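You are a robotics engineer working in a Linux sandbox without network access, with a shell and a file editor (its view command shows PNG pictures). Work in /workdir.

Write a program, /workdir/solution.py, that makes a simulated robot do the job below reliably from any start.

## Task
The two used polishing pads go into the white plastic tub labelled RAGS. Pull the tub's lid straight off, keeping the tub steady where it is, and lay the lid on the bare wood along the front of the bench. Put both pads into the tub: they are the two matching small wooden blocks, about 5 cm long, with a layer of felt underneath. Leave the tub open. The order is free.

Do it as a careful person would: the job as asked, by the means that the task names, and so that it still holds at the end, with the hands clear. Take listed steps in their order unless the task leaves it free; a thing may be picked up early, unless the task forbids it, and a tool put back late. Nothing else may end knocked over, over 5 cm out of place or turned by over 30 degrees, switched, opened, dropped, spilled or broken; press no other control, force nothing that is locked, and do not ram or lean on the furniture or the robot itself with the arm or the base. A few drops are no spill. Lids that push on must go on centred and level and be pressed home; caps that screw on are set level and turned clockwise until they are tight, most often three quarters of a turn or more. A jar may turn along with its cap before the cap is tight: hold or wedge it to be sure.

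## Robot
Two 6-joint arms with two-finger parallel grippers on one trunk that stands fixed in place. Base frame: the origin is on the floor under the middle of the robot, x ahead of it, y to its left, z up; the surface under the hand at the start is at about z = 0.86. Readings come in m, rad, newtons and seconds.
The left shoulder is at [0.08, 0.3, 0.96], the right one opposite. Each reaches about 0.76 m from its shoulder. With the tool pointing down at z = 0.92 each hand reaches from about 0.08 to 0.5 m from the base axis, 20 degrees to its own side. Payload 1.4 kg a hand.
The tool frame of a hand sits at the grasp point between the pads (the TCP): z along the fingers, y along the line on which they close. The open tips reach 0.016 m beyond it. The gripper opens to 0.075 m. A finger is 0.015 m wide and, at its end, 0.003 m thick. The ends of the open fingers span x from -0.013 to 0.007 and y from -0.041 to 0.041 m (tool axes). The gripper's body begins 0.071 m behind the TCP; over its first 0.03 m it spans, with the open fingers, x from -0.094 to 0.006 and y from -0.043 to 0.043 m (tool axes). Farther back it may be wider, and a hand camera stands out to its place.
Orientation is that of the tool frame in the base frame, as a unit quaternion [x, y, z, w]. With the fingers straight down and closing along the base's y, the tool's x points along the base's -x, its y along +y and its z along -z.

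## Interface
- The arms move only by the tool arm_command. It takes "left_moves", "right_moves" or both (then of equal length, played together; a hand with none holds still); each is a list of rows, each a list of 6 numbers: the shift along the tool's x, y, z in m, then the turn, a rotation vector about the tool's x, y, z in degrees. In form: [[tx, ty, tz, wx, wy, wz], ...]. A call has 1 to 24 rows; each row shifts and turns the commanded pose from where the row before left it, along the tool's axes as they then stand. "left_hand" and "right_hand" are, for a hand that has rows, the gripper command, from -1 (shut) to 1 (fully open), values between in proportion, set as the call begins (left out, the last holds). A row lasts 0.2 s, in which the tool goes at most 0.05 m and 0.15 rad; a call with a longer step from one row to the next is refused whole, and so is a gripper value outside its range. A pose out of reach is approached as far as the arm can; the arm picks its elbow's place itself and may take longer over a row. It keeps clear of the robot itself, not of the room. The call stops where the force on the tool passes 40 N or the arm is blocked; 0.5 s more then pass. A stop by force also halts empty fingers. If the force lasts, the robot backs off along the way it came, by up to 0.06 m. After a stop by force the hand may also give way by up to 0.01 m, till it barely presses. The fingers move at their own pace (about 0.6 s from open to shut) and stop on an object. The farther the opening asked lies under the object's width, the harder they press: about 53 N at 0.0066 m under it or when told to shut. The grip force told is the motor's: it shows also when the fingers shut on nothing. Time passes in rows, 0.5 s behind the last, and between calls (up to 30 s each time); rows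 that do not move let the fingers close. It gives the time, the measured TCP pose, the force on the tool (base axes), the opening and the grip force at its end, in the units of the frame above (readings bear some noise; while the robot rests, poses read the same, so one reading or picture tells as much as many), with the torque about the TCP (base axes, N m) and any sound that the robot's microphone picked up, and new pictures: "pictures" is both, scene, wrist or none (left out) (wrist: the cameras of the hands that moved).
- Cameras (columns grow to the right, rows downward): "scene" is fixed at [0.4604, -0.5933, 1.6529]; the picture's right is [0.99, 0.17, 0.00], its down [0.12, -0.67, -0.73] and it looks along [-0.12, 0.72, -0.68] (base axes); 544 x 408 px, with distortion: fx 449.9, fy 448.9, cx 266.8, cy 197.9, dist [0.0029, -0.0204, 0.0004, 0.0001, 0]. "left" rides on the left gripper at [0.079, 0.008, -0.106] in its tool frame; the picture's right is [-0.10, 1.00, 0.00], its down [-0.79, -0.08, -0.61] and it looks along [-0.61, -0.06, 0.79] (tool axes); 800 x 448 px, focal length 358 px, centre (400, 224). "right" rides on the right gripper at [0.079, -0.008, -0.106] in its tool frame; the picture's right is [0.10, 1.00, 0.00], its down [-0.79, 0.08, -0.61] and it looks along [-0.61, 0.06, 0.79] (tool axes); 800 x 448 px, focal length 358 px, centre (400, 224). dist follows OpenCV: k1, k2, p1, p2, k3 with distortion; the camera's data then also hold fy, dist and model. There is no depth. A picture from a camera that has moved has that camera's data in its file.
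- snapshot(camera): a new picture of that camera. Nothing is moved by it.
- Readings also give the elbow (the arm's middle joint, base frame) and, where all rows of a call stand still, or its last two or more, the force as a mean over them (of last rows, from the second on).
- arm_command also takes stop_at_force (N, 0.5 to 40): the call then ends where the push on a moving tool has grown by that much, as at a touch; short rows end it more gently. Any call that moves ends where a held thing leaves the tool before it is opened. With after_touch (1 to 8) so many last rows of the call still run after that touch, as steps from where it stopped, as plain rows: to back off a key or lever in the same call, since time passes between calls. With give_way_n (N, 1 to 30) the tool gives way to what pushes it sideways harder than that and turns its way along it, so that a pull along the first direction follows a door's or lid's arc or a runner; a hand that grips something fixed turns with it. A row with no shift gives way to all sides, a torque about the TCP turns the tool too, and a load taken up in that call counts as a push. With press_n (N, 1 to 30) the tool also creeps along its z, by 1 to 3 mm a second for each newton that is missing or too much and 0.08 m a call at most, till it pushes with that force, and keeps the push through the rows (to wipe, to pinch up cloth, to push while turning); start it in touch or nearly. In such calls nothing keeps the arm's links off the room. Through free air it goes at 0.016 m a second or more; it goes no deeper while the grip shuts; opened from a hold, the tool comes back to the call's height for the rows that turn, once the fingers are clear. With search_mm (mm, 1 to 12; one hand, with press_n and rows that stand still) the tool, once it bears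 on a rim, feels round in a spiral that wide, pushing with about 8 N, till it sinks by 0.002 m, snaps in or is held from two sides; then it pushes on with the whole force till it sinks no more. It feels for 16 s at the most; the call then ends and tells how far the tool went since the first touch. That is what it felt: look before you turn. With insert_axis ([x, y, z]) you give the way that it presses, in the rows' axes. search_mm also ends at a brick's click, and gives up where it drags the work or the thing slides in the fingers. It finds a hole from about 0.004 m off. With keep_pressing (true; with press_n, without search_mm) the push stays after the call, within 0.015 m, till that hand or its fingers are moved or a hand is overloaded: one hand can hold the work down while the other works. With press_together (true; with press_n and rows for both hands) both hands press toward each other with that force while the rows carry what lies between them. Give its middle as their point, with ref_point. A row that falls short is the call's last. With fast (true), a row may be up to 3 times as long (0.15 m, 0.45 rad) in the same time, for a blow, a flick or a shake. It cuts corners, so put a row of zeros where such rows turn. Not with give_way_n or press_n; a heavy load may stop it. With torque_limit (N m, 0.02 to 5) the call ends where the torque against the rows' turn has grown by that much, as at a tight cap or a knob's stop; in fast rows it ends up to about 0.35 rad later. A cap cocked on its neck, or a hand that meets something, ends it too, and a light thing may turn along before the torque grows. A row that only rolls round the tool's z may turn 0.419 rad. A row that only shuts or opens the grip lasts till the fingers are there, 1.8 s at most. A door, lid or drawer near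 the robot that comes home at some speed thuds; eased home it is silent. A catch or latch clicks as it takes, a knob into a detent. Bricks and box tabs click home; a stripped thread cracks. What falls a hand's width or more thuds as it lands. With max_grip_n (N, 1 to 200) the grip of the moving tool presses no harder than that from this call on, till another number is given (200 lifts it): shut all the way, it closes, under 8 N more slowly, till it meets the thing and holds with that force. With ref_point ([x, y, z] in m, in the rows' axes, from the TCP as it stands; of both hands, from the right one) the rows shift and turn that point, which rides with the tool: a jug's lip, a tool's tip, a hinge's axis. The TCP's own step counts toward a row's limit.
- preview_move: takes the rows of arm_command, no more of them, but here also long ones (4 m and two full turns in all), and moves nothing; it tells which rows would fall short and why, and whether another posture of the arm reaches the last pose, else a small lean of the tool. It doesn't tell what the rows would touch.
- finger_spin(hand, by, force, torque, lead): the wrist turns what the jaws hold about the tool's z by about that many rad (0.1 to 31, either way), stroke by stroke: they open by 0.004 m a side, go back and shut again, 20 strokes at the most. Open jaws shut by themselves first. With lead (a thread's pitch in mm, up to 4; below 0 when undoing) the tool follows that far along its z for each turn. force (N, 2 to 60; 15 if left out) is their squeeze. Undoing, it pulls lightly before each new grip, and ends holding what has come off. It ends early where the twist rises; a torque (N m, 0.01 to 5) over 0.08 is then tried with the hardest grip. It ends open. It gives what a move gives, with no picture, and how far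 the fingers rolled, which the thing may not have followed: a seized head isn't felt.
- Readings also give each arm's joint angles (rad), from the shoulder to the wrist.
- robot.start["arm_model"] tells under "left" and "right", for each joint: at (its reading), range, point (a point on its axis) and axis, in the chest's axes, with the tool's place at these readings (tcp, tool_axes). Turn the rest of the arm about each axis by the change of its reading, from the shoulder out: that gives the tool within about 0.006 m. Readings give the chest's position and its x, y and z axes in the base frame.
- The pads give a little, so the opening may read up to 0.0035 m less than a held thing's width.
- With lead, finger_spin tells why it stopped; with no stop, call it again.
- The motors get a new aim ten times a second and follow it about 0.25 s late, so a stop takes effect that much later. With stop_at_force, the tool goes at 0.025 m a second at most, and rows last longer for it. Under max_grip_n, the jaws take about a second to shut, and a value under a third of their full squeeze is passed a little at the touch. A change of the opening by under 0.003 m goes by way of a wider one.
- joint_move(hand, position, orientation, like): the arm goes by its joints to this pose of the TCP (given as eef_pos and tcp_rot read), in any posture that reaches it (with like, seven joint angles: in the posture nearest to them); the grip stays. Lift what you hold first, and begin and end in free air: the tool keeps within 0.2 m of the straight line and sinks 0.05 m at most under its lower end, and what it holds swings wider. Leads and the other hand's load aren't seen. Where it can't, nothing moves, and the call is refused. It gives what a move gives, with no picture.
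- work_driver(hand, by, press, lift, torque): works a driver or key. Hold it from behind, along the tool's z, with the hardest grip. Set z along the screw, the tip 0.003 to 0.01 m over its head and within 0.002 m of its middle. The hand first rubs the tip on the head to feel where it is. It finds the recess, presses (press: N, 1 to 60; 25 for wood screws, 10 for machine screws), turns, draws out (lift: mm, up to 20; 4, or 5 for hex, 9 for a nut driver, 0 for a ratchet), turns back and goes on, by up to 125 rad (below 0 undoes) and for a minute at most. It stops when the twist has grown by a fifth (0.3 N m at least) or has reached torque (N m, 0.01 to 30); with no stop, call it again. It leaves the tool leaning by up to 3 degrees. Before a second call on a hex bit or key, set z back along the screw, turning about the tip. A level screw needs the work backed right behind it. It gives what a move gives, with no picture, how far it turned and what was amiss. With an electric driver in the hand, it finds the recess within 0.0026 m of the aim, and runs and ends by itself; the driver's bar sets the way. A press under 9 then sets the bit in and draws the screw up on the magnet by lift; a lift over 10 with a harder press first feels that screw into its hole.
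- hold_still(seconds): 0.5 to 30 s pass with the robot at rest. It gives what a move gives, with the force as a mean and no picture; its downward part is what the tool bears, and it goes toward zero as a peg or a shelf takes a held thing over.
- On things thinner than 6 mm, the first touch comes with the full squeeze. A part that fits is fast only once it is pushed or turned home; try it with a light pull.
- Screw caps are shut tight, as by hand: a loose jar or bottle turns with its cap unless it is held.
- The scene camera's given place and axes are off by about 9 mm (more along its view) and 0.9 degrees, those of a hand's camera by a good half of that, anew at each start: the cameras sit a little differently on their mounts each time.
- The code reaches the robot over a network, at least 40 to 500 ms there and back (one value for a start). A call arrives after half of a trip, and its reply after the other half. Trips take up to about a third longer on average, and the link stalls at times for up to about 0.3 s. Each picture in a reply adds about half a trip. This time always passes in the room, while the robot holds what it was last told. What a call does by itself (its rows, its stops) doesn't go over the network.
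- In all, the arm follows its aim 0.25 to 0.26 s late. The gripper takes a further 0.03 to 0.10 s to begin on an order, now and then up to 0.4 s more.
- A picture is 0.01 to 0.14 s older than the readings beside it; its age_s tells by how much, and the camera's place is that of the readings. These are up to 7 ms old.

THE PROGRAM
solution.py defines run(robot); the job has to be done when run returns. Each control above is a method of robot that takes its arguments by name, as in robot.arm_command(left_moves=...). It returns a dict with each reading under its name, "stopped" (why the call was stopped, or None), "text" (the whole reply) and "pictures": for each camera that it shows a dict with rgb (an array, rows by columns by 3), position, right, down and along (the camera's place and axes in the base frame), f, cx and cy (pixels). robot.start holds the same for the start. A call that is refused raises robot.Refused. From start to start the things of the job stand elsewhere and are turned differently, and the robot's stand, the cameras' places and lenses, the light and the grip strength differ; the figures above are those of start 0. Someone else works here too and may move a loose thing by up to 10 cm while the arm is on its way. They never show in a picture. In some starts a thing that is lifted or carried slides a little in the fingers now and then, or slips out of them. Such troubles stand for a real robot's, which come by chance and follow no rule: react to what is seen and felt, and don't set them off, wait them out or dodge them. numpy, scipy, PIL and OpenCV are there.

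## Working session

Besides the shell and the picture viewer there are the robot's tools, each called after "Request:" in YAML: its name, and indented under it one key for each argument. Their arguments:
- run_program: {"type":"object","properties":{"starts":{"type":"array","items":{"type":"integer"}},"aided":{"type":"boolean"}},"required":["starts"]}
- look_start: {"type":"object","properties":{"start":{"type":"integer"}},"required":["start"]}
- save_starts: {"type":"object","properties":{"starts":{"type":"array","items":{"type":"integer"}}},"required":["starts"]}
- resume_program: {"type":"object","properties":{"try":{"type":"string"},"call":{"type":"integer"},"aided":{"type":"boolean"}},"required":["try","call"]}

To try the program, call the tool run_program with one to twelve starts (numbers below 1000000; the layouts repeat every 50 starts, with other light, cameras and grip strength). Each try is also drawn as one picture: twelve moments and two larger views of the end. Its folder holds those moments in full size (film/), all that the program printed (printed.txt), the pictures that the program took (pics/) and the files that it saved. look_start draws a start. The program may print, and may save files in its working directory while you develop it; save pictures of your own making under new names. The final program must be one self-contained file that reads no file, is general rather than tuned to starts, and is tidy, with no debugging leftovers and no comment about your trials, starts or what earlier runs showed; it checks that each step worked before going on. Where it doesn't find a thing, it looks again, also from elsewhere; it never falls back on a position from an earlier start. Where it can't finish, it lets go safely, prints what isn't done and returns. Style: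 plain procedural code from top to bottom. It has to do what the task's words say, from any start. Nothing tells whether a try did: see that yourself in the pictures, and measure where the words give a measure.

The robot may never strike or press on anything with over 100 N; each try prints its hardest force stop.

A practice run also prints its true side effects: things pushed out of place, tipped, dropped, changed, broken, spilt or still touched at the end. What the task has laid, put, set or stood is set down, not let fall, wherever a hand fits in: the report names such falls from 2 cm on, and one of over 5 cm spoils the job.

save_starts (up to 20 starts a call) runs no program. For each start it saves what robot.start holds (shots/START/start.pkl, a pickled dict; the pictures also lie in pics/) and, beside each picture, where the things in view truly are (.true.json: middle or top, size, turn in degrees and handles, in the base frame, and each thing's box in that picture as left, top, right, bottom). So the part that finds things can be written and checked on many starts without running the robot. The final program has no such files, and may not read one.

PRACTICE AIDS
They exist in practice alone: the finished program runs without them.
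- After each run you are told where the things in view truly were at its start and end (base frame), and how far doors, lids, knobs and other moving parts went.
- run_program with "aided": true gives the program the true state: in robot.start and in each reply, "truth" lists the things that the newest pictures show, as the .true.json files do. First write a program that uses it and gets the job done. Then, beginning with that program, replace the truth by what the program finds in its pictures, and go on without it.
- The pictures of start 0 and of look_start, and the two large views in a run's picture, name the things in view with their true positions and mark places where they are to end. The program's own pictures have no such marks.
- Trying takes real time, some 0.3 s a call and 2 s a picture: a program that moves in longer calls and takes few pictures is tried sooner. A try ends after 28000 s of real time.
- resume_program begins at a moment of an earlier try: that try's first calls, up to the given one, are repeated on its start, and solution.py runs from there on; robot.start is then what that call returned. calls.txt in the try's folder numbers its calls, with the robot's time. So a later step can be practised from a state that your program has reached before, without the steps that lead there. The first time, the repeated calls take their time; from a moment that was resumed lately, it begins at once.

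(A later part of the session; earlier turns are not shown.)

```bash
cd /workdir; cat src/c_vision.py
```

```text
# ---------------------------------------------------------------- pictures


def camera_pose(picture):
    axes = np.column_stack([picture["right"], picture["down"], picture["along"]])
    return np.array(picture["position"], float), Rotation.from_matrix(axes).as_matrix()


def project(view, points, camera=None):
    t, R = camera or view.camera
    local = (points - t) @ R
    flat = local[..., :2] / np.maximum(local[..., 2:], 0.01)
    r2 = np.minimum((flat ** 2).sum(-1, keepdims=True), 1.5)
    return flat * (1 + view.lens[0] * r2 + view.lens[1] * r2 ** 2) * view.focal + view.centre


def sample(image, pixels):
    """Bilinear image values at an array of pixel positions."""
    rows = np.asarray(pixels, np.float32).reshape(len(pixels), -1, 2)
    values = cv2.remap(image, rows, None, cv2.INTER_LINEAR, borderMode=cv2.BORDER_REPLICATE)
    return values.reshape(pixels.shape[:-1] + image.shape[2:])


def in_sight(view, pixels):
    """Which pixel positions lie in the picture and aren't covered by the robot."""
    size = np.array(view.hidden.shape[::-1])
    whole = np.clip(pixels, 0, size - 1).astype(int)
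    return ((pixels > 2) & (pixels < size - 3)).all(-1) & (view.hidden[whole[..., 1], whole[..., 0]] == 0)


def make_view(picture):
    """A picture with its camera model, its colour gradients and the maps that tell wood from plastic."""
    rgb = cv2.GaussianBlur(picture["rgb"].astype(np.float32), (0, 0), 0.9)
    red, green, blue = np.moveaxis(np.log(rgb + 5), -1, 0)
    yellow = green - blue
    tone = np.dstack([np.log(rgb + 25), 1.2 * yellow * rgb[..., 1] / (rgb[..., 1] + 12)])
    return SimpleNamespace(
        camera=camera_pose(picture), lens=picture.get("dist", (0, 0)),
        focal=np.array([picture["f"], picture.get("fy", picture["f"])]),
        centre=np.array([picture["cx"], picture["cy"]]),
        gx=cv2.Sobel(tone, cv2.CV_32F, 1, 0) / 8, gy=cv2.Sobel(tone, cv2.CV_32F, 0, 1) / 8,
        yellow=yellow, warm=red - blue, bright=green, hidden=np.zeros(yellow.shape, np.uint8))


def hide_robot(s, view, own_hand, depth):
    """Mark the pixels that are covered by parts of the robot nearer to the camera than depth."""
    t, R = view.camera
    for hand in SIDE:
        centres, radii = arm_spheres(hand, posture(s, hand), opening_of(s, hand), s.load[hand])
        distances = (centres - t) @ R[:, 2]
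        pixels = np.clip(project(view, centres), -4000, 4000).astype(np.int32)
        doubt = 0.003 if hand == own_hand else 0.015
        if hand == own_hand or 0.05 < distances[0] < depth:
            for finger in (pixels[0:FINGER_POINTS:2], pixels[1:FINGER_POINTS:2]):
                hull = cv2.convexHull(finger.copy())
                cv2.fillConvexPoly(view.hidden, hull, 1)
                cv2.polylines(view.hidden, [hull], True, 1, int(2 * doubt * view.focal[0] / distances[0]))
        for pixel, radius, distance in zip(pixels, radii, distances):
            if radius and radius + 0.02 < distance < depth:
                cv2.circle(view.hidden, pixel.tolist(), int((radius + doubt) * view.focal[0] / distance), 1, -1)


# ---------------------------------------------------------------- outlines of the things


def rounded_loop(half, corner, height, counts=(14, 9, 5)):
    """Points and outward normals round a level rounded rectangle."""
    points, normals = [], []
    for side in range(4):
        a, b = np.subtract(half, corner)[:: 1 - 2 * (side % 2)]
        arc = heading((np.arange(counts[2]) + 0.5) / counts[2] * np.pi / 2)
        along = 1 - (2 * np.arange(counts[side % 2]) + 1) / counts[side % 2]
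        out = np.vstack([arc, np.tile([0, 1, 0], (len(along), 1))])
        core = np.vstack([np.tile([a, b, height], (len(arc), 1)), np.outer(along, [a, 0, 0]) + [0, b, height]])
        points.append((core + corner * out) @ spin(2, side * np.pi / 2).T)
        normals.append(out @ spin(2, side * np.pi / 2).T)
    return np.vstack(points), np.vstack(normals)


def prism_edges(eye, loops, body, heights, counts=(14, 9, 5)):
    """Points and directions of the edges that an upright body shows to the eye.

    Each loop is (half sizes, corner radius, height, whether its far side shows from above).
    """
    edges = []
    for half, corner, height, on_top in loops:
        points, normals = rounded_loop(half, corner, height, counts)
        shows = (((eye - points) * normals).sum(1) > 0.01) | (on_top and eye[2] > height + 0.012)
        edges.append(np.hstack([points, np.cross(UP, normals)])[shows])
    points = rounded_loop(*body, 0, (1, 1, 30))[0]
    bearing = wrap(np.arctan2(*(points - eye)[:, 1::-1].T) - np.arctan2(-eye[1], -eye[0]))
    for flank in (bearing.argmin(), bearing.argmax()):
        edges.append(np.r_[points[flank], UP] + np.outer(heights, [0, 0, 1, 0, 0, 0]))
    edges = np.vstack(edges)
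    return edges[:, :3], edges[:, 3:]


def tub_edges(eye, top):
    foot = [((0.0646, 0.0462), 0.0178, 0.0232, False), ((0.0622, 0.0452), 0.018, 0, False)]
    return prism_edges(eye, top + foot, ((0.0628, 0.0452), 0.012), np.linspace(0.03, 0.142, 20))


def shut_tub_edges(eye):
    return tub_edges(eye, [(LID_HALF, 0.022, TUB_HEIGHT + LID_THICKNESS, True), (LID_HALF, 0.022, TUB_HEIGHT, False)])


def open_tub_edges(eye):
    return tub_edges(eye, [(TUB_HALF, 0.018, TUB_HEIGHT, True), (TUB_HALF - 0.003, 0.015, TUB_HEIGHT, True)])


def lid_edges(eye):
    return prism_edges(eye, [(LID_HALF, 0.022, LID_THICKNESS, True)], (LID_HALF, 0.022), [0.003])


def pad_edges(eye):
    half = PAD_SIZE[:2] / 2
    loops = [(half - 0.001, 0.003, PAD_SIZE[2] - 0.001, True), (half, 0.002, 0.005, False), (half, 0.002, 0, False)]
    return prism_edges(eye, loops, (half, 0.003), np.linspace(0.007, 0.024, 5), (9, 6, 1))


def finger_edges(opening):
    corners = np.array([[-0.0306, 0, -0.021], [-0.0165, 0, 0.0011], [-0.0042, 0, 0.0148], [0.0076, 0, 0.0157],
                        [0.0079, 0.0021, 0.0129], [0.0079, 0.0068, -0.0132], [0.0079, 0.016, -0.0355]])
    points, directions = [], []
    for side in (-1, 1):
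        chain = (corners + [0, opening / 2, 0]) * [1, side, 1]
        for a, b, count in zip(chain, chain[1:], (8, 6, 4, 2, 7, 8)):
            points.append(a + np.outer((np.arange(count) + 0.5) / count, b - a))
            directions.append(np.tile((b - a) / length(b - a), (count, 1)))
    return np.vstack(points), np.vstack(directions)


# ---------------------------------------------------------------- fitting outlines to pictures


def nudged(camera, step):
    return camera[0] + step[3:], turn(step[:3]) @ camera[1]


def edge_pixels(view, points, directions, camera):
    """Where edges fall in the picture, and their normals there."""
    pixels = project(view, points, camera)
    along = project(view, points + 0.001 * directions, camera) - pixels
    return pixels, along[:, ::-1] * [-1, 1] / (length(along)[:, None] + 1e-9)


def edge_strength(gx, gy, nx, ny):
    """From 0 to 1: how clear an edge the gradients show across the normal."""
    across = np.maximum(length(gx * nx + gy * ny) - length(gx * ny - gy * nx), 0)
    return across / (across + 0.04)


def edge_profiles(view, pixels, normals, reach):
    offsets = np.arange(-reach, reach + 0.1, 0.5)
    line = pixels[:, None] + offsets[:, None] * normals[:, None]
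    return offsets, edge_strength(sample(view.gx, line), sample(view.gy, line), *normals.T[..., None, None])


def nearest_edges(view, pixels, normals, reach):
    """The offset along each normal to the likeliest edge, and how much it is worth."""
    offsets, strength = edge_profiles(view, pixels, normals, reach + 1)
    before, here, after = strength[:, :-2], strength[:, 1:-1], strength[:, 2:]
    worth = here * (here >= np.maximum(before, after)) * np.exp(-0.5 * (offsets[1:-1] / (0.6 * reach)) ** 2)
    peaks = offsets[1:-1] + 0.25 * np.clip((after - before) / np.maximum(2 * here - before - after, 1e-6), -1, 1)
    best = np.arange(len(pixels)), worth.argmax(1)
    return peaks[best], worth[best]


def edge_jacobian(view, points, normals, camera):
    """How far edges move along their normals as the camera turns and shifts."""
    here = project(view, points, camera)
    return np.column_stack([((project(view, points, nudged(camera, 1e-5 * step)) - here) * normals).sum(1) / 1e-5
                            for step in np.eye(6)])


def fit_camera(view, edges, camera, step, reaches, doubt):
    """Refine the step that takes a camera, given in a thing's axes, to where the thing's edges fit."""
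    stiffness = np.diag(np.repeat(4 / np.square(doubt), 3))
    for reach in reaches:
        trial = nudged(camera, step)
        points, directions = edges(trial[0])
        pixels, normals = edge_pixels(view, points, directions, trial)
        seen = in_sight(view, pixels)
        if seen.sum() < 20:
            return 0.0, step
        offsets, worth = nearest_edges(view, pixels[seen], normals[seen], reach)
        J = edge_jacobian(view, points[seen], normals[seen], trial)
        change = np.zeros(6)
        for _ in range(4):
            weighted = J.T * worth / (1 + ((offsets - J @ change) / (0.35 * reach)) ** 2)
            change = np.linalg.solve(weighted @ J + stiffness, weighted @ offsets - stiffness @ step)
        step = step + change
    return (worth * np.exp(-0.5 * (offsets - J @ change) ** 2)).sum() / (seen.sum() + 8), step


def edge_maps(view, grain):
    """Blurred edge strengths for eight directions; what the robot hides counts as faintly likely."""
    maps = []
    for angle in np.arange(8) * np.pi / 8:
        strength = edge_strength(view.gx, view.gy, np.float32(np.cos(angle)), np.float32(np.sin(angle)))
        strength = cv2.GaussianBlur(cv2.dilate(strength, np.ones((grain // 2 * 2 + 1,) * 2)), (0, 0), grain / 2)
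        maps.append(np.pad(np.where(view.hidden, 0.15, strength)[1:-1, 1:-1], 1, constant_values=0.15))
    return np.array(maps, np.float32)


def rough_fits(view, maps, edges, camera, reach, grain, rolls, shifts):
    """Try an outline all round its expected place, rolled and at other distances: (score, step) pairs."""
    points, directions = edges(camera[0])
    gaze = points.mean(0) - camera[0]
    angles = np.arange(-reach / length(gaze), reach / length(gaze), grain / view.focal[0])
    gaze /= length(gaze)
    sideways = np.cross(gaze, camera[1][:, 1])
    pans = np.array([sideways, np.cross(gaze, sideways)]) / length(sideways)
    grid = np.column_stack(combinations(angles, angles))
    fits = []
    for roll, shift in zip(*combinations(rolls, shifts)):
        step = np.r_[gaze * roll, gaze * shift]
        pixels, normals = edge_pixels(view, points, directions, nudged(camera, step))
        layers = np.round(np.arctan2(normals[:, 1], normals[:, 0]) * 8 / np.pi).astype(int) % 8
        slopes = [(project(view, points, nudged(camera, step + np.r_[0.01 * pan, 0, 0, 0])) - pixels) / 0.01
                  for pan in pans]
        moved = np.clip(pixels + 0.5 + np.tensordot(grid, slopes, 1), 0, np.array(maps.shape[:0:-1]) - 1).astype(int)
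        scores = maps[layers, moved[..., 1], moved[..., 0]].mean(1)
        fits += [(scores[i], step + np.r_[grid[i] @ pans, 0, 0, 0]) for i in np.argsort(-scores)[:2]]
    return fits


def camera_at(view, thing):
    """The view's camera in the axes of a thing that stands at (x, y, yaw)."""
    R = spin(2, thing[2])
    return (view.camera[0] - on_bench(thing)) @ R, R.T @ view.camera[1]


def standing_place(view, camera, height):
    """The (x, y, yaw) of a thing, from the camera in its axes: where its middle's ray meets that height."""
    R = view.camera[1] @ camera[1].T
    ray = R @ (height * UP - camera[0])
    middle = view.camera[0] + ray * (BENCH + height - view.camera[0][2]) / ray[2]
    return np.r_[middle[:2], np.arctan2(R[1, 0] - R[0, 1], R[0, 0] + R[1, 1])]


def fit_at_spots(view, edges, spots, height, reach, grain):
    """The best fit of an outline, at any yaw, near each spot: (score, (x, y, yaw)), best first."""
    maps = edge_maps(view, grain)
    found = []
    for spot in spots:
        rough = []
        for yaw in np.radians(np.arange(0, 180, 10)):
            camera = camera_at(view, [*spot, yaw])
            rough += [(score, camera, step) for score, step in rough_fits(view, maps, edges, camera, reach, grain, 0, 0)]
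        fits = []
        for _, camera, step in sorted(rough, key=lambda fit: -fit[0])[:4]:
            camera = camera_at(view, standing_place(view, nudged(camera, step), height))
            score, step = fit_camera(view, edges, camera, np.zeros(6), (2 + grain, 1 + grain, 2), (0.06, 0.04))
            fits.append((score, standing_place(view, nudged(camera, step), height)))
        found.append(max(fits, key=lambda fit: fit[0]))
    return sorted(found, key=lambda fit: -fit[0])


def best_spots(places, scores, count, apart):
    """The best scoring places, no two nearer to each other than apart."""
    spots = []
    while len(spots) < count and scores.max() > 0:
        spots.append(places[scores.argmax(), :2])
        scores = np.where(length(places[:, :2] - spots[-1]) < apart, 0, scores)
    return spots


def bench_grid(xs, ys):
    return np.column_stack(combinations(xs, ys, BENCH))


def find_strip(view):
    """The x of the middle of the bare wood between the bench's edge and the mat, or None."""
    xs = np.arange(0.2, 0.9, 0.005)
    pixels = project(view, bench_grid(xs, np.arange(-0.6, 0.35, 0.01))).reshape(len(xs), -1, 2)
    seen = in_sight(view, pixels)
    known = seen.sum(1) > 8
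    if known.sum() < 40:
        return None
    warm = [np.quantile(row[ok], 0.75) for row, ok in zip(sample(view.warm, pixels)[known], seen[known])]
    warm = np.interp(xs, xs[known], warm)
    depth = round(STRIP_DEPTH / 0.005) + 2
    best = 0.2, None
    for i in range(6, len(xs) - depth - 6):
        wood, mat, floor = warm[i:i + depth], warm[i + depth + 1:i + depth + 6], warm[i - 6:i - 1]
        contrast = wood.mean() + 0.5 * wood[-5:].mean() - 1.2 * mat.mean() - 0.3 * floor.mean()
        if contrast > best[0]:
            best = contrast, xs[i] + STRIP_DEPTH / 2
    return best[1]


def find_pale(s, view, edges, height):
    """Fits of a white thing of that height (the tub or its lid) on the bench, best first."""
    places = bench_grid(s.strip + np.arange(-0.14, 0.2, 0.01), np.arange(-0.6, 0.6, 0.01))
    floor = project(view, places)
    wood = np.median(sample(view.warm, floor)[in_sight(view, floor)])
    light = np.median(sample(view.bright, floor)[in_sight(view, floor)])
    pale = np.clip((0.85 * wood - view.warm) / (0.3 * wood), 0, 1) * np.clip((view.bright - light + 1.0) / 0.7, 0, 1)
    ring = 0.03 * heading(np.arange(6) * np.pi / 3)
    pixels = project(view, places[:, None] + np.vstack([ring + share * height * UP for share in (0.2, 0.6, 1)]))
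    scores = np.where(in_sight(view, pixels), sample(pale, pixels), 0.3).mean(1) - 0.55
    return fit_at_spots(view, edges, best_spots(places, scores, 5, 0.05), height / 2, 0.04, 2)


def pad_colour(view, pad):
    """How much yellower the sides of a pad at (x, y, yaw) are than its felt and the bench round it."""
    eye = camera_at(view, pad)[0]
    points, normals = rounded_loop(PAD_SIZE[:2] / 2, 0.002, 0, (9, 6, 1))
    facing = points[((eye - points) * normals).sum(1) > 0.25 * length(eye[:2])]
    ring = rounded_loop(PAD_SIZE[:2] / 2 + 0.025, 0.02, 0.01, (9, 6, 3))[0]
    levels = []
    for part in (np.vstack([facing + 0.012 * UP, facing + 0.019 * UP]), facing + 0.0025 * UP, ring):
        pixels = project(view, place(on_bench(pad), spin(2, pad[2]), part))
        seen = in_sight(view, pixels)
        if seen.sum() < 3:
            return 0.0
        levels.append(np.quantile(sample(view.yellow, pixels)[seen], 0.75 if part is ring else 0.5))
    return min(levels[0] - levels[1], levels[0] - levels[2] + 0.03)


def pad_spots(view, places, count):
    """The places whose near side looks yellower than the bench all round."""
    toward = (view.camera[0] - places) * [1, 1, 0]
    toward /= length(toward)[:, None]
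    fan = toward[:, None] @ spin(2, [-0.6, 0, 0.6])[:, None]
    sides = np.concatenate([places[:, None] + 0.019 * fan + z * UP for z in (0.012, 0.02)], 2)
    sides = project(view, sides.transpose(1, 0, 2, 3).reshape(len(places), -1, 3))
    ring = project(view, places[:, None] + 0.05 * heading(np.arange(12) * np.pi / 6))
    smooth = cv2.GaussianBlur(view.yellow, (0, 0), 1.5)
    scores = sample(smooth, sides).mean(1) - np.quantile(sample(smooth, ring), 0.75, axis=1)
    return best_spots(places, scores * in_sight(view, sides).all(1), count, 0.025)
```

```bash
cd /workdir; cat src/d_plans.py; cat dev/off.py
```

```text
# ---------------------------------------------------------------- planning

BRACE_HEIGHT = RIM - 0.013
BRACE_OPENING = 0.008
BRACE_FORCE = 14.0
STAND_OFF = 0.09
DEEP_BITE = 0.02
FORK_OPENING = 0.026


def shortfall(value, wanted):
    return np.maximum(1 - value / wanted, 0) ** 2


def wall(s, face):
    """Inward normal of one of the tub's four walls and its distance from the tub's middle."""
    return heading(s.tub[2] + face * np.pi / 2), TUB_HALF[face % 2]


def against_wall(s, face, R, shift, height):
    """TCP positions at which the fingertips just touch a wall, shift to the left of its middle."""
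    inward, half = wall(s, face)
    lead = ((finger_points(BRACE_OPENING)[:4] - TIP) @ np.swapaxes(R, -1, -2) @ inward).max(-1)
    tip = on_bench(s.tub, height - BENCH) + shift * np.cross(UP, inward) - (half + lead)[..., None] * inward
    return tip - R @ TIP


def stood_off(p, R, distance):
    """The pose that far back from a wall, level where the fingers would point upward."""
    azimuth = np.arctan2(R[..., 1, 2], R[..., 0, 2])
    level = attitude(azimuth, np.maximum(-np.arcsin(R[..., 2, 2]), 0), np.sign(R[..., 2, 1]) * np.pi / 2)
    return p - distance * level[..., 2], level


def best_push(s, hand, face, shift, spreads):
    """The cost and the tool axes of the best way for a hand to press on a wall."""
    inward = wall(s, face)[0]
    if spreads:
        skew, pitch, roll = combinations(np.radians(np.arange(-30, 31, 5)), [-0.1, -0.07], [1, -1])
        cost = (skew / 0.3) ** 2 + 10 * (pitch + 0.1)
    else:
        skew, pitch, roll = combinations(np.radians(np.arange(-78, 79, 6)), [-0.1, 0, 0.1, 0.2, 0.3, 0.4, 0.5], [1, -1])
        cost = (skew / 1.15) ** 4 + 2 * pitch ** 2 + 9 * (skew * roll > 0.6) + 9 * (pitch > np.cos(skew))
    R = attitude(s.tub[2] + face * np.pi / 2 + skew, pitch, roll * np.pi / 2)
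    p = against_wall(s, face, R, shift, BRACE_HEIGHT)
    q = arm_angles(hand, p, R)
    q_back = arm_angles(hand, *stood_off(p, R, STAND_OFF))
    torques = joint_torques(hand, q, BRACE_FORCE * inward)
    cost += 4 * shortfall(slack(q), 0.3) + 2 * shortfall(slack(q_back), 0.2)
    cost += 4 * shortfall(slack(q + torques / JOINT_STIFFNESS), 0.2)
    cost += 20 * np.maximum(np.abs(torques / JOINT_TORQUE).max(-1) - 0.7, 0) ** 2
    for angles in (q, q_back):
        centres, radii = arm_spheres(hand, angles, BRACE_OPENING)
        gap = np.minimum(room_gap(s, centres, radii).min(-1), tub_gap(s, centres, radii)[:, FINGER_POINTS:].min(-1))
        cost += 4 * shortfall(gap, 0.025)
    return cost.min(), R[cost.argmin()]


def plan_brace(s, spent):
    """Choose the hand that lifts the lid, its wall, and how both hands meet the tub."""
    plans = []
    for hand in SIDE:
        for face in range(4):
            for share in (-1, -0.5, 0, 0.5, 1):
                shift = share * (TUB_HALF[1 - face % 2] - 0.028)
                cost, R = best_push(s, hand, face, shift, True)
                back_cost, R_back = best_push(s, OTHER[hand], face + 2, -shift, False)
                cost += back_cost + 0.4 * share ** 2 + spent.count((hand, face))
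                holds = {hand: (face, R, shift), OTHER[hand]: (face + 2, R_back, -shift)}
                plans.append(SimpleNamespace(cost=cost, hand=hand, face=face, holds=holds))
    return min(plans, key=lambda plan: plan.cost)


def pad_view_pose(pad, R):
    """Where a hand waits so that its camera has the pad in full view."""
    return on_bench(pad, PAD_SIZE[2] / 2) - R @ [-0.02, 0, 0.095]


def plan_grasp(s, hand, pad):
    """The best way for a hand to take a pad: its cost, the tool's pose and the spheres that cover the pad."""
    quarter, twist, pitch, short = combinations(
        range(4), np.linspace(-0.48, 0.48, 9), np.radians(np.arange(37, 106, 4)), [0, 0.012])
    azimuth = pad[2] + quarter * np.pi / 2 + twist
    R = attitude(azimuth, pitch)
    p = on_bench(pad, 0.011) - R @ TIP + (0.008 * np.cos(pitch) - short)[:, None] * heading(azimuth)
    cost = quarter % 2 * (0.8 + 100 * short) + 60 * short + 12 * twist ** 2 + (pitch - 1.15) ** 2
    others = [other for other in s.pads if length((other - pad)[:2]) > 0.025]
    for position in (p, pad_view_pose(pad, R)):
        q = arm_angles(hand, position, R)
        centres, radii = arm_spheres(hand, q, FULL_OPENING)
        cost += 4 * shortfall(slack(q), 0.2) + 3 * shortfall(tub_gap(s, centres, radii).min(-1), 0.04)
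        cost += 3 * shortfall(room_gap(s, centres, radii)[:, 12:].min(-1), 0.02)
        cost += 2 * shortfall(pads_gap(others, centres, radii).min(-1), 0.015)
    i = cost.argmin()
    ends = on_bench(pad, PAD_SIZE[2] / 2) + np.outer([-0.011, 0.011], heading(pad[2]))
    load = np.column_stack([(ends - p[i]) @ R[i], [0.024, 0.024]])
    return SimpleNamespace(cost=cost[i], hand=hand, p=p[i], R=R[i], load=load, width=PAD_SIZE[1 - quarter[i] % 2])


def tub_view_pose(s, hand, azimuth):
    """A pose short of the tub from which the hand's camera sees the rim and the walls."""
    back, pitch, swing = combinations([0.13, 0.15, 0.17, 0.2], [0.65, 0.8, 0.95], [-0.3, 0, 0.3])
    R = attitude(azimuth + swing, pitch)
    p = on_bench(s.tub, TUB_HEIGHT + 0.055) - back[:, None] * heading(azimuth + swing)
    i = (4 * shortfall(slack(arm_angles(hand, p, R)), 0.2) + 5 * back - 2 * pitch + swing ** 2).argmin()
    return p[i], R[i]


def plan_release(s, hand, load, width):
    """The best way to hold a pad inside the tub, as deep as the hand fits with room to spare."""
    bearing = np.arctan2(s.tub[1] - 0.3 * SIDE[hand], s.tub[0] - 0.06)
    azimuth, pitch, roll, depth, short = combinations(
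        bearing + np.linspace(-0.8, 0.8, 9), np.radians(np.arange(12, 70, 8)), np.linspace(-1.5, 1.5, 7),
        [-0.008, 0.002, 0.015, 0.03, 0.045], [0, 0.012])
    R = attitude(azimuth, pitch, roll)
    p = on_bench(s.tub, TUB_HEIGHT - depth) - R @ load[:, :3].mean(0) - short[:, None] * heading(azimuth)
    above = p + (depth + 0.055)[:, None] * UP
    q = arm_angles(hand, p, R)
    cost = 0.3 * roll ** 2 - 12 * depth + 0.3 * (pitch - 0.9) ** 2
    cost += 3 * shortfall(slack(q), 0.15) + 3 * shortfall(slack(arm_angles(hand, above, R)), 0.12)
    centres, radii = arm_spheres(hand, q, width + 0.008, load)
    cost += 8 * shortfall(tub_gap(s, centres, radii, hollow=True).min(-1), 0.018)
    cost += 3 * shortfall(room_gap(s, centres, radii).min(-1), 0.025)
    i = cost.argmin()
    return SimpleNamespace(cost=cost[i], p=p[i], R=R[i], above=above[i], look=tub_view_pose(s, hand, azimuth[i]))


def lid_spheres(lid, p, R):
    """Spheres, in tool axes, that cover a lid at (x, y, yaw) on the tub when the tool holds it at this pose."""
    grid = np.column_stack(combinations(*np.outer(LID_HALF - 0.008, [-1, -0.5, 0, 0.5, 1]), 0))
    points = place(on_bench(lid, TUB_HEIGHT + LID_THICKNESS / 2), spin(2, lid[2]), grid)
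    return np.column_stack([(points - p) @ R, np.full(len(points), 0.008)])


def lay_poses(spots, level, half, shift):
    """Tool poses for laying the lid at spots (x, y, azimuth): its far edge down, its near edge down, the finger out.

    level is the tool's attitude when the lid is level and points along x; half is its half length that way.
    """
    ahead, left = heading(spots[..., 2]), heading(spots[..., 2] + np.pi / 2)
    far_edge = np.concatenate([spots[..., :2], 0 * spots[..., 2:] + BENCH], -1) + half * ahead + shift * left
    span = 2 * half - DEEP_BITE
    poses = []
    for pitch, back, height in ((0.5, span * np.cos(0.5), span * np.sin(0.5) + 0.006),
                                (0.5, 2 * half - 0.018, 0.014), (0.7, 2 * half + 0.008, 0.013)):
        R = spin(2, spots[..., 2]) @ spin(1, pitch) @ level
        poses.append((far_edge - back * ahead + height * UP - R @ TIP, R))
    return poses


def plan_lay(s, hand, level, face, shift):
    """The nearest free place on the bare wood at which the hand can lay the lid: (x, y, azimuth)."""
    half = np.roll(LID_HALF, face)
    spots = np.column_stack(combinations(s.strip + np.array([-0.015, 0, 0.015]), np.arange(-0.6, 0.56, 0.02),
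                                         np.linspace(-1.6, 1.6, 17)))
    outline = rounded_loop(half, 0.022, 0, (3, 3, 1))[0]
    footprint = place(np.column_stack([spots[:, :2], np.full(len(spots), BENCH)]), spin(2, spots[:, 2]), outline)
    cost = 3 * np.abs(spots[:, 1] - s.tub[1]) + 15 * np.abs(footprint[..., 0] - s.strip).max(1)
    cost += 10 * shortfall(pads_gap(s.pads, footprint, 0).min(1), 0.07)
    cost += 10 * shortfall(tub_gap(s, footprint, 0).min(1), 0.07)
    cost += 10 * not_bare(s, footprint + 0.3 * (footprint - footprint.mean(1, keepdims=True))).mean(1)
    for p, R in lay_poses(spots, level, half[0], shift):
        q = arm_angles(hand, p, R)
        centres, radii = arm_spheres(hand, q, FORK_OPENING)
        cost += 4 * shortfall(slack(q), 0.25) + 5 * shortfall(tub_gap(s, centres, radii).min(-1), 0.06)
        cost += 5 * shortfall(pads_gap(s.pads, centres, radii).min(-1), 0.04)
        cost += 3 * shortfall(room_gap(s, centres, radii)[:, FINGER_POINTS:].min(-1), 0.015)
    return spots[cost.argmin()]
import glob,pickle,json,time,os,sys
for f in sorted(glob.glob('/workdir/src/[a-y]_*.py')): exec(compile(open(f).read(),f,'exec'))
from PIL import Image
np.set_printoptions(precision=3,suppress=True,linewidth=170)
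def shot(n):
    st=pickle.load(open(f'/workdir/shots/{n}/start.pkl','rb'));T={}
    for c in ['scene','left','right']:
        for t in json.load(open(f'/workdir/shots/{n}/pics/000_{c}.true.json'))['things']: T.setdefault(t['name'],t)
    return st,{k:np.r_[v['centre'][:2],np.radians(v['yaw'])] for k,v in T.items() if 'yaw' in v and 'centre' in v}
def overlay(pic,view,fits,edges,k=1):
    im=pic['rgb'].copy();m=view.hidden>0;im[m]=(im[m]*0.7+[0,0,50]).astype(np.uint8);im=cv2.resize(im,None,fx=k,fy=k,interpolation=cv2.INTER_CUBIC)
    for i,cam in enumerate(fits):
        if not isinstance(cam,tuple): cam=camera_at(view,cam)
        for u in project(view,edges(cam[0])[0],cam): cv2.circle(im,tuple(int(round((v+0.5)*k-0.5)) for v in np.clip(u,-999,9999)),1 if k>1 or im.shape[1]>600 else 0,[(0,255,0),(0,255,255),(255,0,255)][min(i,2)],-1)
    return im
def grid(ims,cols,out='/workdir/m.png'):
    ims=list(ims);h=max(i.shape[0] for i in ims);w=max(i.shape[1] for i in ims)
    W=np.zeros((h*((len(ims)+cols-1)//cols),w*cols,3),np.uint8)
    for k,i in enumerate(ims): W[h*(k//cols):h*(k//cols)+i.shape[0],w*(k%cols):w*(k%cols)+i.shape[1]]=i
    Image.fromarray(W).save(out)
def diff(a,b): return np.r_[(a[:2]-b[:2])*1000,np.degrees(wrap(a[2]-b[2],np.pi))].round(0)
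```

```bash
cd /workdir; cat dev/fit.py dev/ex.py; cat dev/mk.sh
```

```text
SH=dict(lr=0.022,lz=0.150,lt=0.157,ba=0.0628,bb=0.0452,br=0.012,ra=0.0646,rb=0.0462,rr=0.0178,rz=0.0232,fa=0.0622,fb=0.0452,fr=0.018)
def loop(a,b,r,z,m=(14,9),k=5):
    pts=[];nr=[]
    for i,(sx,sy) in enumerate([(1,1),(-1,1),(-1,-1),(1,-1)]):
        t=(np.arange(k)+0.5)/k*np.pi/2+i*np.pi/2
        n=np.c_[np.cos(t),np.sin(t),0*t];c=np.array([sx*(a-r),sy*(b-r),z])
        pts.append(c+r*n);nr.append(n)
        n=hdir((i+1)*np.pi/2);d=np.array([-n[1],n[0],0]);L=2*((a,b)[i%2]-r);M=m[i%2]
        pts.append(c+r*n+d*L*((np.arange(M)+0.5)/M)[:,None]);nr.append(np.tile(n,(M,1)))
    return np.vstack(pts),np.vstack(nr)
def tub_edges(eye,S=SH):
    X=[];T=[]
    for i,(a,b,r,z) in enumerate([(0.068,0.05,S['lr'],S['lt']),(0.068,0.05,S['lr'],S['lz']),(S['ra'],S['rb'],S['rr'],S['rz']),(S['fa'],S['fb'],S['fr'],0)]):
        p,n=loop(a,b,r,z)
        vis=((eye-p)*n).sum(1)>0.01
        if i==0 and eye[2]>z+0.012: vis[:]=True
        X.append(np.c_[p,vis]);T.append(np.cross(UP,n))
    p,n=loop(S['ba'],S['bb'],S['br'],0,k=30)
    e=np.arctan2(*(p-eye)[:,1::-1].T)-np.arctan2(-eye[1],-eye[0]);e=(e+np.pi)%(2*np.pi)-np.pi
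    for j in (e.argmax(),e.argmin()):
        z=np.linspace(0.03,0.142,20)
        X.append(np.c_[p[j]+z[:,None]*UP,np.ones(20)]);T.append(np.tile(UP,(20,1)))
    X=np.vstack(X)
    return X[:,:3],np.vstack(T),X[:,3]>0
def finger_mask(P,p,R,w,grow=16):
    m=np.zeros(P['rgb'].shape[:2],np.uint8)
    for s in (1,-1):
        V=[[x,s*(w/2+y),z] for x,y,z in [(0.006,0,0.016),(0.006,0.003,0.016),(-0.008,0,0.016),(-0.09,0,-0.06),(0.006,0,-0.065),(0.006,0.028,-0.065),(-0.09,0.028,-0.06)]]
        cv2.fillConvexPoly(m,cv2.convexHull(project(P,p+np.array(V)@R.T).astype(np.int32)),1)
    m[385:,90:730]=1
    return cv2.dilate(m,np.ones((2*grow+1,)*2,np.uint8))>0
def grads(rgb,s=0.9):
    L=np.log(cv2.GaussianBlur(rgb.astype(np.float32),(0,0),s)+25)
    return cv2.Sobel(L,cv2.CV_32F,1,0)/8,cv2.Sobel(L,cv2.CV_32F,0,1)/8
def sample(im,u):
    u=np.asarray(u,np.float32)
    return cv2.remap(im,u.reshape(u.shape[0],-1,2),None,cv2.INTER_LINEAR).reshape(u.shape[:-1]+im.shape[2:])
def normals(P,X,T,Rt):
    u=project(P,X,Rt);d=project(P,X+T*1e-3,Rt)-u;d/=np.linalg.norm(d,axis=1,keepdims=True)+1e-9
    return u,np.c_[-d[:,1],d[:,0]]
def profile(G,u,n,rad):
    s=np.arange(-rad,rad+0.1,0.5);U=u[:,None]+s[None,:,None]*n[:,None]
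    gx,gy=sample(G[0],U),sample(G[1],U)
    a=np.linalg.norm(gx*n[:,None,0,None]+gy*n[:,None,1,None],axis=2)
    b=np.linalg.norm(gx*n[:,None,1,None]-gy*n[:,None,0,None],axis=2)
    return s,np.maximum(a-b,0)
def match(G,u,n,rad):
    s,a=profile(G,u,n,rad+1)
    peak=(a>=np.roll(a,1,1))&(a>=np.roll(a,-1,1));peak[:,[0,-1]]=False
    q=np.where(peak,a/(a+0.04),0)*np.exp(-0.5*(s/(0.6*rad))**2)
    j=np.clip(q.argmax(1),1,len(s)-2);i=np.arange(len(u))
    l,c,r=a[i,j-1],a[i,j],a[i,j+1]
    return s[j]+0.25*np.clip((r-l)/np.maximum(2*c-l-r,1e-6),-1,1),q[i,j]
def free(mask,u):
    H,W=mask.shape;v=np.clip(u,0,[W-1,H-1]).astype(int)
    return (u>2).all(1)&(u<[W-3,H-3]).all(1)&~mask[v[:,1],v[:,0]]
def moved(Rt,x):
    return rv(x[:3])@Rt[0],Rt[1]+x[3:6]
def refine(P,G,mask,Rt0,x,rads=(8,6,4,3,2,2),S=SH,prior=(0.07,0.015)):
    x=x.copy();Wp=np.diag([1/prior[0]]*3+[1/prior[1]]*3)
    for rad in rads:
        Rt=moved(Rt0,x);X,T,vis=tub_edges(Rt[1],S);u,n=normals(P,X,T,Rt);ok=vis&free(mask,u)
        X,u,n=X[ok],u[ok],n[ok]
        if len(X)<20: return x,0,0
        d,q=match(G,u,n,rad)
        J=np.array([((project(P,X,moved(Rt0,x+1e-5*e))-u)*n).sum(1)/1e-5 for e in np.eye(6)]).T
        dx=np.zeros(6)
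        for _ in range(4):
            w=q/(1+((d-J@dx)/(0.35*rad))**2)
            dx=np.linalg.solve(J.T@(J*w[:,None])+Wp@Wp*4,J.T@(w*d)-Wp@Wp@x*4)
        x+=dx
    return x,(q*np.exp(-0.5*(d-J@dx)**2)).mean(),len(X)
def coarse(P,G,mask,Rt0,reach=48,top=16):
    maps=[]
    for k in range(8):
        c,s=np.cos(k*np.pi/8),np.sin(k*np.pi/8)
        a=np.maximum(np.linalg.norm(G[0]*c+G[1]*s,axis=2)-np.linalg.norm(G[0]*s-G[1]*c,axis=2),0)
        a=cv2.GaussianBlur(cv2.dilate(a/(a+0.04),np.ones((3,3))),(0,0),1.5);a[mask]=0.2
        maps.append(cv2.copyMakeBorder(a,100,100,100,100,cv2.BORDER_CONSTANT,value=0.2))
    maps=np.array(maps)
    X,T,vis=tub_edges(Rt0[1]);X,T=X[vis],T[vis]
    view=X.mean(0)-Rt0[1];dist=np.linalg.norm(view);view/=dist;e1=unit(np.cross(view,UP));e2=np.cross(view,e1)
    g=np.arange(-reach,reach+1,3)/P['f'];cand=[]
    A,B=[v.ravel() for v in np.meshgrid(g,g)]
    for roll in np.radians([-6,-3,0,3,6]):
        for dd in (-0.02,-0.01,0,0.01,0.02):
            x=np.r_[view*roll,view*dd];u,n=normals(P,X,T,moved(Rt0,x))
            k=np.round(np.arctan2(n[:,1],n[:,0])/(np.pi/8)).astype(int)%8
            d1=project(P,X,moved(Rt0,x+np.r_[e1*0.01,0,0,0]))-u;d2=project(P,X,moved(Rt0,x+np.r_[e2*0.01,0,0,0]))-u
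            U=u+100+(A[:,None,None]*d1+B[:,None,None]*d2)*100
            U=np.clip(U,0,[maps.shape[2]-1,maps.shape[1]-1]).astype(int)
            sc=maps[k,U[...,1],U[...,0]].mean(1)
            for j in np.argsort(-sc)[:3]: cand.append((sc[j],x+np.r_[e1*A[j]+e2*B[j],0,0,0]))
    cand.sort(key=lambda c:-c[0])
    return [c[1] for c in cand[:top]]
def fit_tub(P,tub,yaw,mask,S=SH):
    Rz=rv([0,0,yaw]);R,t=camRt(P);Rt0=(Rz.T@R,Rz.T@(t-tub));G=grads(P['rgb'])
    res=[refine(P,G,mask,Rt0,x,S=S) for x in coarse(P,G,mask,Rt0)]
    x,sc,n=max(res,key=lambda r:r[1])
    return Rt0,x,sc,n,G
def draw(P,Rt,mask,S=SH,k=1):
    im=P['rgb'].copy();im[mask]=(im[mask]*0.7+[0,0,40]).astype(np.uint8);im=cv2.resize(im,None,fx=k,fy=k,interpolation=cv2.INTER_CUBIC)
    X,T,vis=tub_edges(Rt[1],S)
    for u in project(P,X[vis],Rt): cv2.circle(im,tuple(int(round((v+0.5)*k-0.5)) for v in u),1,(0,255,0),-1)
    return im
FV=np.array([[-0.0306,0,-0.021],[-0.0165,0,0.0011],[-0.0042,0,0.0148],[0.0076,0,0.0157],[0.0079,0.0021,0.0129],[0.0079,0.0068,-0.0132],[0.0079,0.016,-0.0355]])
TIP=np.array([0.002,0,0.0155])
def outline(w):
    X=[];T=[]
    for s in (-1,1):
        W=(FV+[0,w/2,0])*[1,s,1]
        for a,b,n in zip(W,W[1:],[8,6,4,2,7,8]):
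            X.append(a+(b-a)*((np.arange(n)+0.5)/n)[:,None]);T.append(np.tile(unit(b-a),(n,1)))
    return np.vstack(X),np.vstack(T)
def calib_mount(r,h):
    P=r['pictures'][h];p,R=meas(r,h);Rc,t=camRt(P);Rt0=(R.T@Rc,R.T@(t-p));G=grads(P['rgb'])
    X,T=outline(r[h+'_gripper_width']);u,n=normals(P,X,T,Rt0)
    s,a=profile(G,u,n,50);a=cv2.GaussianBlur(a/(a+0.04),(9,1),2)
    J=np.array([((project(P,X,moved(Rt0,1e-5*e))-u)*n).sum(1)/1e-5 for e in np.eye(6)]).T
    g=np.arange(-0.015,0.0151,0.00075);C=np.array(np.meshgrid(g,g,g)).reshape(3,-1).T
    k=np.clip(np.round((C@J[:,3:].T+50)*2),0,len(s)-1).astype(int)
    x=np.r_[0,0,0,C[a[np.arange(len(u)),k].mean(1).argmax()]]
    W=np.diag([1/0.007**2]*3+[1/0.005**2]*3)*0.25
    for rad in (4,3,2,2):
        u,n=normals(P,X,T,moved(Rt0,x));d,q=match(G,u,n,rad)
        x+=np.linalg.solve(J.T@(J*q[:,None])+W,J.T@(q*d)-W@x)
    return moved(Rt0,x),q.mean(),x
KJ=np.array([80,80,80,10,10,10.])
def push_cmd(A,q,f,m=np.zeros(3)):
    p,R,P,ax=A.fk(q);tip=p+R@TIP
    return A.fk(q+(np.cross(ax,tip-P)@f+ax@m)/KJ)[:2]
class Ex:
    def __init__(s,robot,n,c,yaw):
        s.B=B=Bot(robot);s.robot=robot
        B.show=lambda r,tag='':(setattr(B,'last',r),r['stopped'] and print(r['stopped']),r)[2]
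        st=pickle.load(open(f'/workdir/shots/{n}/start.pkl','rb'))
        s.A={h:Arm(st,h) for h in ('left','right')}
        s.M={h:calib_mount(st,h) for h in s.A};s.c=np.array(c);s.yaw=np.radians(yaw);s.cnt=0
    def S(s,tag=''):
        r=s.robot.snapshot(camera='scene');L=s.B.last
        print(tag,[(t['centre'],t['yaw'],t['tilt']) for t in r['truth'] if 'tub' in t['name']],[(L[h+'_eef_pos'],L[h+'_gripper_width'],L[h+'_grip_force'],np.round(L.get(h+'_mean force',0),1)) for h in s.A]); return r
    def locate(s,h):
        s.cnt+=1;B=s.B;M=s.M
        P=B.snap(h,f'v{s.cnt}');p,R=meas(B.last,h)
        mask=finger_mask(P,p,R,B.last[h+'_gripper_width'])
        tub=s.c+UP*0.86;y=s.yaw
        Rt0,x,sc,N,G=fit_tub(P,tub,y,mask);Rt=moved(Rt0,x);Rz=rv([0,0,y])
        Image.fromarray(draw(P,Rt,mask)).save(f'o{s.cnt}.png')
        Rw=Rz@Rt[0]@M[h][0][0].T;pw=Rz@Rt[1]+tub-Rw@M[h][0][1]
        print('  locate',h,round(sc,2),N,((pw-p)*1000).round(1),np.degrees(logR(Rw@R.T)).round(1))
        return pw-p,Rw@R.T
    def reach(s,h,tip,Rd,e,n=3,**kw):
        B=s.B;R=e[1].T@Rd;p=tip-Rd@TIP-e[0]
        for i in range(n):
            pm,Rm=meas(B.last,h)
            if np.linalg.norm(p-pm)<0.0012: break
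            B.go(**{h:(B.cmd[h][0]+(p-pm)*(1 if i==0 else 0.8),R@Rm.T@B.cmd[h][1])},step=0.005,hold=2,**kw)
    def q(s,h): return s.A[h].ik(*meas(s.B.last,h),np.delete(s.B.last[h+'_joint angles'],2))[0]
    def goq(s,step=0.04,hold=0,**kw):
        T={h:kw.pop(h) for h in ('left','right') if h in kw};B=s.B
        q0={h:s.A[h].ik(*B.cmd[h],np.delete(B.last[h+'_joint angles'],2))[0] for h in T}
        q1={h:s.A[h].ik(*T[h],[q0[h][0],0.5,1.8,-0.5,1.57,0]) for h in T}
        for h in T:
            if q1[h][1]>1e-3: print('ik fail',h,q1[h])
        for n in range(1,200):
            P={h:[B.cmd[h]]+[s.A[h].fk(q0[h]+(q1[h][0]-q0[h])*(i+1)/n)[:2] for i in range(n)] for h in T}
            rows={h:np.array([np.r_[a[1].T@(b[0]-a[0]),np.degrees(logR(a[1].T@b[1]))] for a,b in zip(P[h],P[h][1:])]) for h in T}
            if all(np.linalg.norm(r[:,:3],axis=1).max()<step and np.linalg.norm(r[:,3:],axis=1).max()<8 for r in rows.values()): break
        for i in range(0,n+hold,24):
            r=s.robot.arm_command(**{h+'_moves':(v.tolist()+[[0.]*6]*hold)[i:i+24] for h,v in rows.items()},**kw)
            B.show(r)
            if 'out of reach' in r['text']: print('out of reach')
        for h in T: B.cmd[h]=P[h][-1]
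#!/bin/bash
cd /workdir/dev; cat lib.py mv.py "$@" > ../solution.py
```

```bash
cd /workdir; cat dev/e19.py dev/e20.py dev/e18.py; cat dev/t12.py | head -40; cat dev/t18.py
```

```text
def run(robot):
    X=Ex(robot,0,[0.529,0.176,0],-89);B=X.B;A=X.A
    B.cmd=pickle.load(open('/workdir/runs/022_start0/cmd.pkl','rb'))
    def lid(tag):
        r=robot.snapshot(camera='scene');t=truth(r,'white tub lid');L=B.last
        print(tag,t and (t['centre'],t['yaw'],t['tilt']),L['right_eef_pos'],L['right_gripper_width'],L.get('right_mean force'),L.get('heard'))
    R0=frame(hdir(0),UP);y=np.array([0,1.,0])
    tip=np.array([0.44,-0.42,0.868-0.0047])
    R1=rv(y*0.48)@R0
    B.cmd['right']=(tip+UP*0.05-R1@TIP,R1)
    for z in (0.035,0.02,0.008,-0.002):
        B.go(right=(tip+UP*z-R1@TIP,R1),step=0.005,hold=2);lid(z)
    B.snap('right','down')
    B.go(right=(None,None),right_hand=-0.5,hold=2);lid('fork')
    R2=rv(y*0.95)@R0;low=TIP+[0,-0.012,0]
    B.go(right=(tip-R2@low-[0.012,0,0],R2),turn=0.06,hold=2);lid('steep')
    B.go(right=(B.cmd['right'][0]-R2[:,2]*0.12,None),step=0.015);lid('away')
    for k,(p,yw) in enumerate([((0.523,-0.16),135),((0.426,-0.061),110)]):
        R=frame(-UP,hdir(np.radians(yw-180+90)))
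        X.goq(right=(np.r_[p,0.97],R),hold=2,right_hand=1);B.snap('right',f'pad{k}')
    X.goq(right=(np.array([0.42,0.0,1.09]),tilted(0.8,1.0)))
    X.goq(right=(np.array([0.53,0.17,1.06]),tilted(0.9,1.15)),hold=2);B.snap('right','tub');B.snap('scene','sc')
    pickle.dump(B.cmd,open('cmd.pkl','wb'))
def run(robot):
    X=Ex(robot,0,[0.529,0.176,0],-89);B=X.B
    def pads(tag):
        r=robot.snapshot(camera='scene');L=B.last
        print(tag,[(t['centre'],t['tilt']) for t in r['truth'] if 'pad' in t['name'] or t['name']=='white tub'],L['left_eef_pos'],L['left_gripper_width'],L.get('heard'))
    B.jm('right',[0.36,-0.3,1.02],tilted(0,1.0))
    R=tilted(np.radians(-70),np.radians(62))
    B.jm('left',[0.33,0.15,1.08],tilted(-0.8,0.9))
    p=np.array([0.426,-0.061,0.884])
    X.goq(left=(p-R[:,2]*0.12,R),left_hand=1,hold=2);B.snap('left','a')
    B.go(left=(p-R[:,2]*0.05,R),hold=2,step=0.015);B.snap('left','b')
    B.go(left=(p+UP*0.005,R),hold=2,step=0.01);B.snap('left','c');pads('at')
    B.go(left=(None,None),left_hand=-1,hold=4);pads('shut');B.snap('left','d')
    B.go(left=(p+[-0.04,0,0.19],tilted(np.radians(-60),0.7)),step=0.02,hold=1);pads('up')
    R=tilted(np.radians(-25),np.radians(50))
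    print(ik('left',np.array([0.529,0.176,1.07]),R))
    X.goq(left=(np.array([0.529,0.176,1.07]),R),hold=2,step=0.02);pads('over');B.snap('left','e')
    B.go(left=([0.529,0.176,1.02],R),hold=2,step=0.01);pads('in');B.snap('left','f')
    r=B.go(left=(None,None),left_hand=-0.0,hold=3);pads('let go');B.snap('left','g')
    B.go(left=([0.50,0.18,1.08],R),hold=2,step=0.01);B.snap('left','h')
def run(robot):
    X=Ex(robot,0,[0.527,0.175,0],-90);B=X.B;A=X.A
    B.cmd=pickle.load(open('/workdir/runs/020_start0/cmd.pkl','rb'))
    u=hdir(np.radians(90));RA=frame(u,UP);a=X.c-u*0.064+UP*1.0135
    def lid(tag):
        r=robot.snapshot(camera='scene');t=truth(r,'white tub lid');L=B.last
        print(tag,t and (t['centre'],t['yaw'],t['tilt']),L['right_eef_pos'],L['right_gripper_width'],L.get('right_mean force'),L.get('heard'))
    B.go(right=(B.cmd['right'][0]-u*0.03,None),left=(B.cmd['left'][0]+u*0.004,None),step=0.01)
    B.go(right=(B.cmd['right'][0]+UP*0.017-u*0.02,RA),right_hand=-0.3,hold=2)
    e=X.locate('right');X.reach('right',a-u*0.012,RA,e,n=3);X.reach('right',a+u*0.002,RA,e,n=1);X.S()
    B.go(right=(None,None),right_hand=-1,hold=4);lid('pinch')
    B.go(right=(B.cmd['right'][0]+UP*0.04,None),step=0.01,hold=1);lid('up');B.snap('right','up')
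    B.go(left=(B.cmd['left'][0]-B.cmd['left'][1][:,2]*0.1,None))
    R0=frame(hdir(0),UP);y=np.array([0,1.,0])
    tip=np.array([0.44,-0.42,0.868])-e[0]*[0,0,1]
    R1=rv(y*0.48)@R0
    X.goq(right=(tip+UP*0.12-R1@TIP,R1),step=0.025);lid('over')
    B.go(right=(tip+UP*0.05-R1@TIP,R1),step=0.01,hold=2);lid('edge');B.snap('right','edge')
    B.go(right=(None,None),right_hand=-0.62,hold=2);lid('fork')
    B.go(right=(tip+UP*0.007-R1@TIP,R1),step=0.006,hold=2);lid('down');B.snap('right','down')
    R2=rv(y*0.95)@R0;low=TIP+[0,-0.015,0]
    B.go(right=(tip-R2@low-[0.006,0,0],R2),right_hand=-0.2,turn=0.06,hold=2);lid('steep');B.snap('right','steep')
    B.go(right=(B.cmd['right'][0]-R2[:,2]*0.08,None),step=0.015);lid('away')
    pickle.dump(B.cmd,open('cmd.pkl','wb'))
exec(open('/workdir/src/a_geometry.py').read());exec(open('/workdir/src/d_plans.py').read())
import time
np.set_printoptions(precision=2,suppress=True,linewidth=170)
print(attitude(0,0,np.pi/2).round(2))
for x,y,st in [(0.46,0.0,.455),(0.46,0.2,.455),(0.53,-0.06,.505),(0.53,0.1,.505),(0.53,0.27,.505),(0.61,0.06,.605),(0.65,0.2,.605)]:
  for yaw in range(0,180,20):
    s=SimpleNamespace(tub=np.array([x,y,np.radians(yaw)]),strip=st);t=time.time()
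    P=plan_brace(s,[]);o=f'{x} {y} {yaw:3d} c={P.cost:.2f} {P.hand[0]} az={np.degrees(wrap(s.tub[2]+P.face*np.pi/2)):4.0f}'
    for h,(face,R,sh) in P.holds.items():
        q=arm_angles(h,against_wall(s,face,R,sh,BRACE_HEIGHT),R);u=wall(s,face)[0]
        tq=joint_torques(h,q,u*14)
        o+=f' | sk={np.degrees(np.arcsin(np.cross(u,R[:,2])[2])):3.0f} p={-R[2,2]:5.2f} camx={R[0,0]:4.1f} sh={sh*1000:3.0f} sl={slack(q):.2f},{slack(q+tq/JOINT_STIFFNESS):.2f} T={np.abs(tq/JOINT_TORQUE).max():.2f}'
    print(o)
print(time.time()-t)
exec(open('/workdir/dev/off.py').read())
for n in range(30):
    st,T=shot(n);s=SimpleNamespace(reading=st,tub=T['white tub'])
    ce,ra=arm_spheres('left',posture(s,'left'),0.075)
    print(n,st['left_eef_pos'],st['right_eef_pos'],round(tub_gap(s,ce,ra).min(),3),end=' | ' if n%2==0 else '\n')
```

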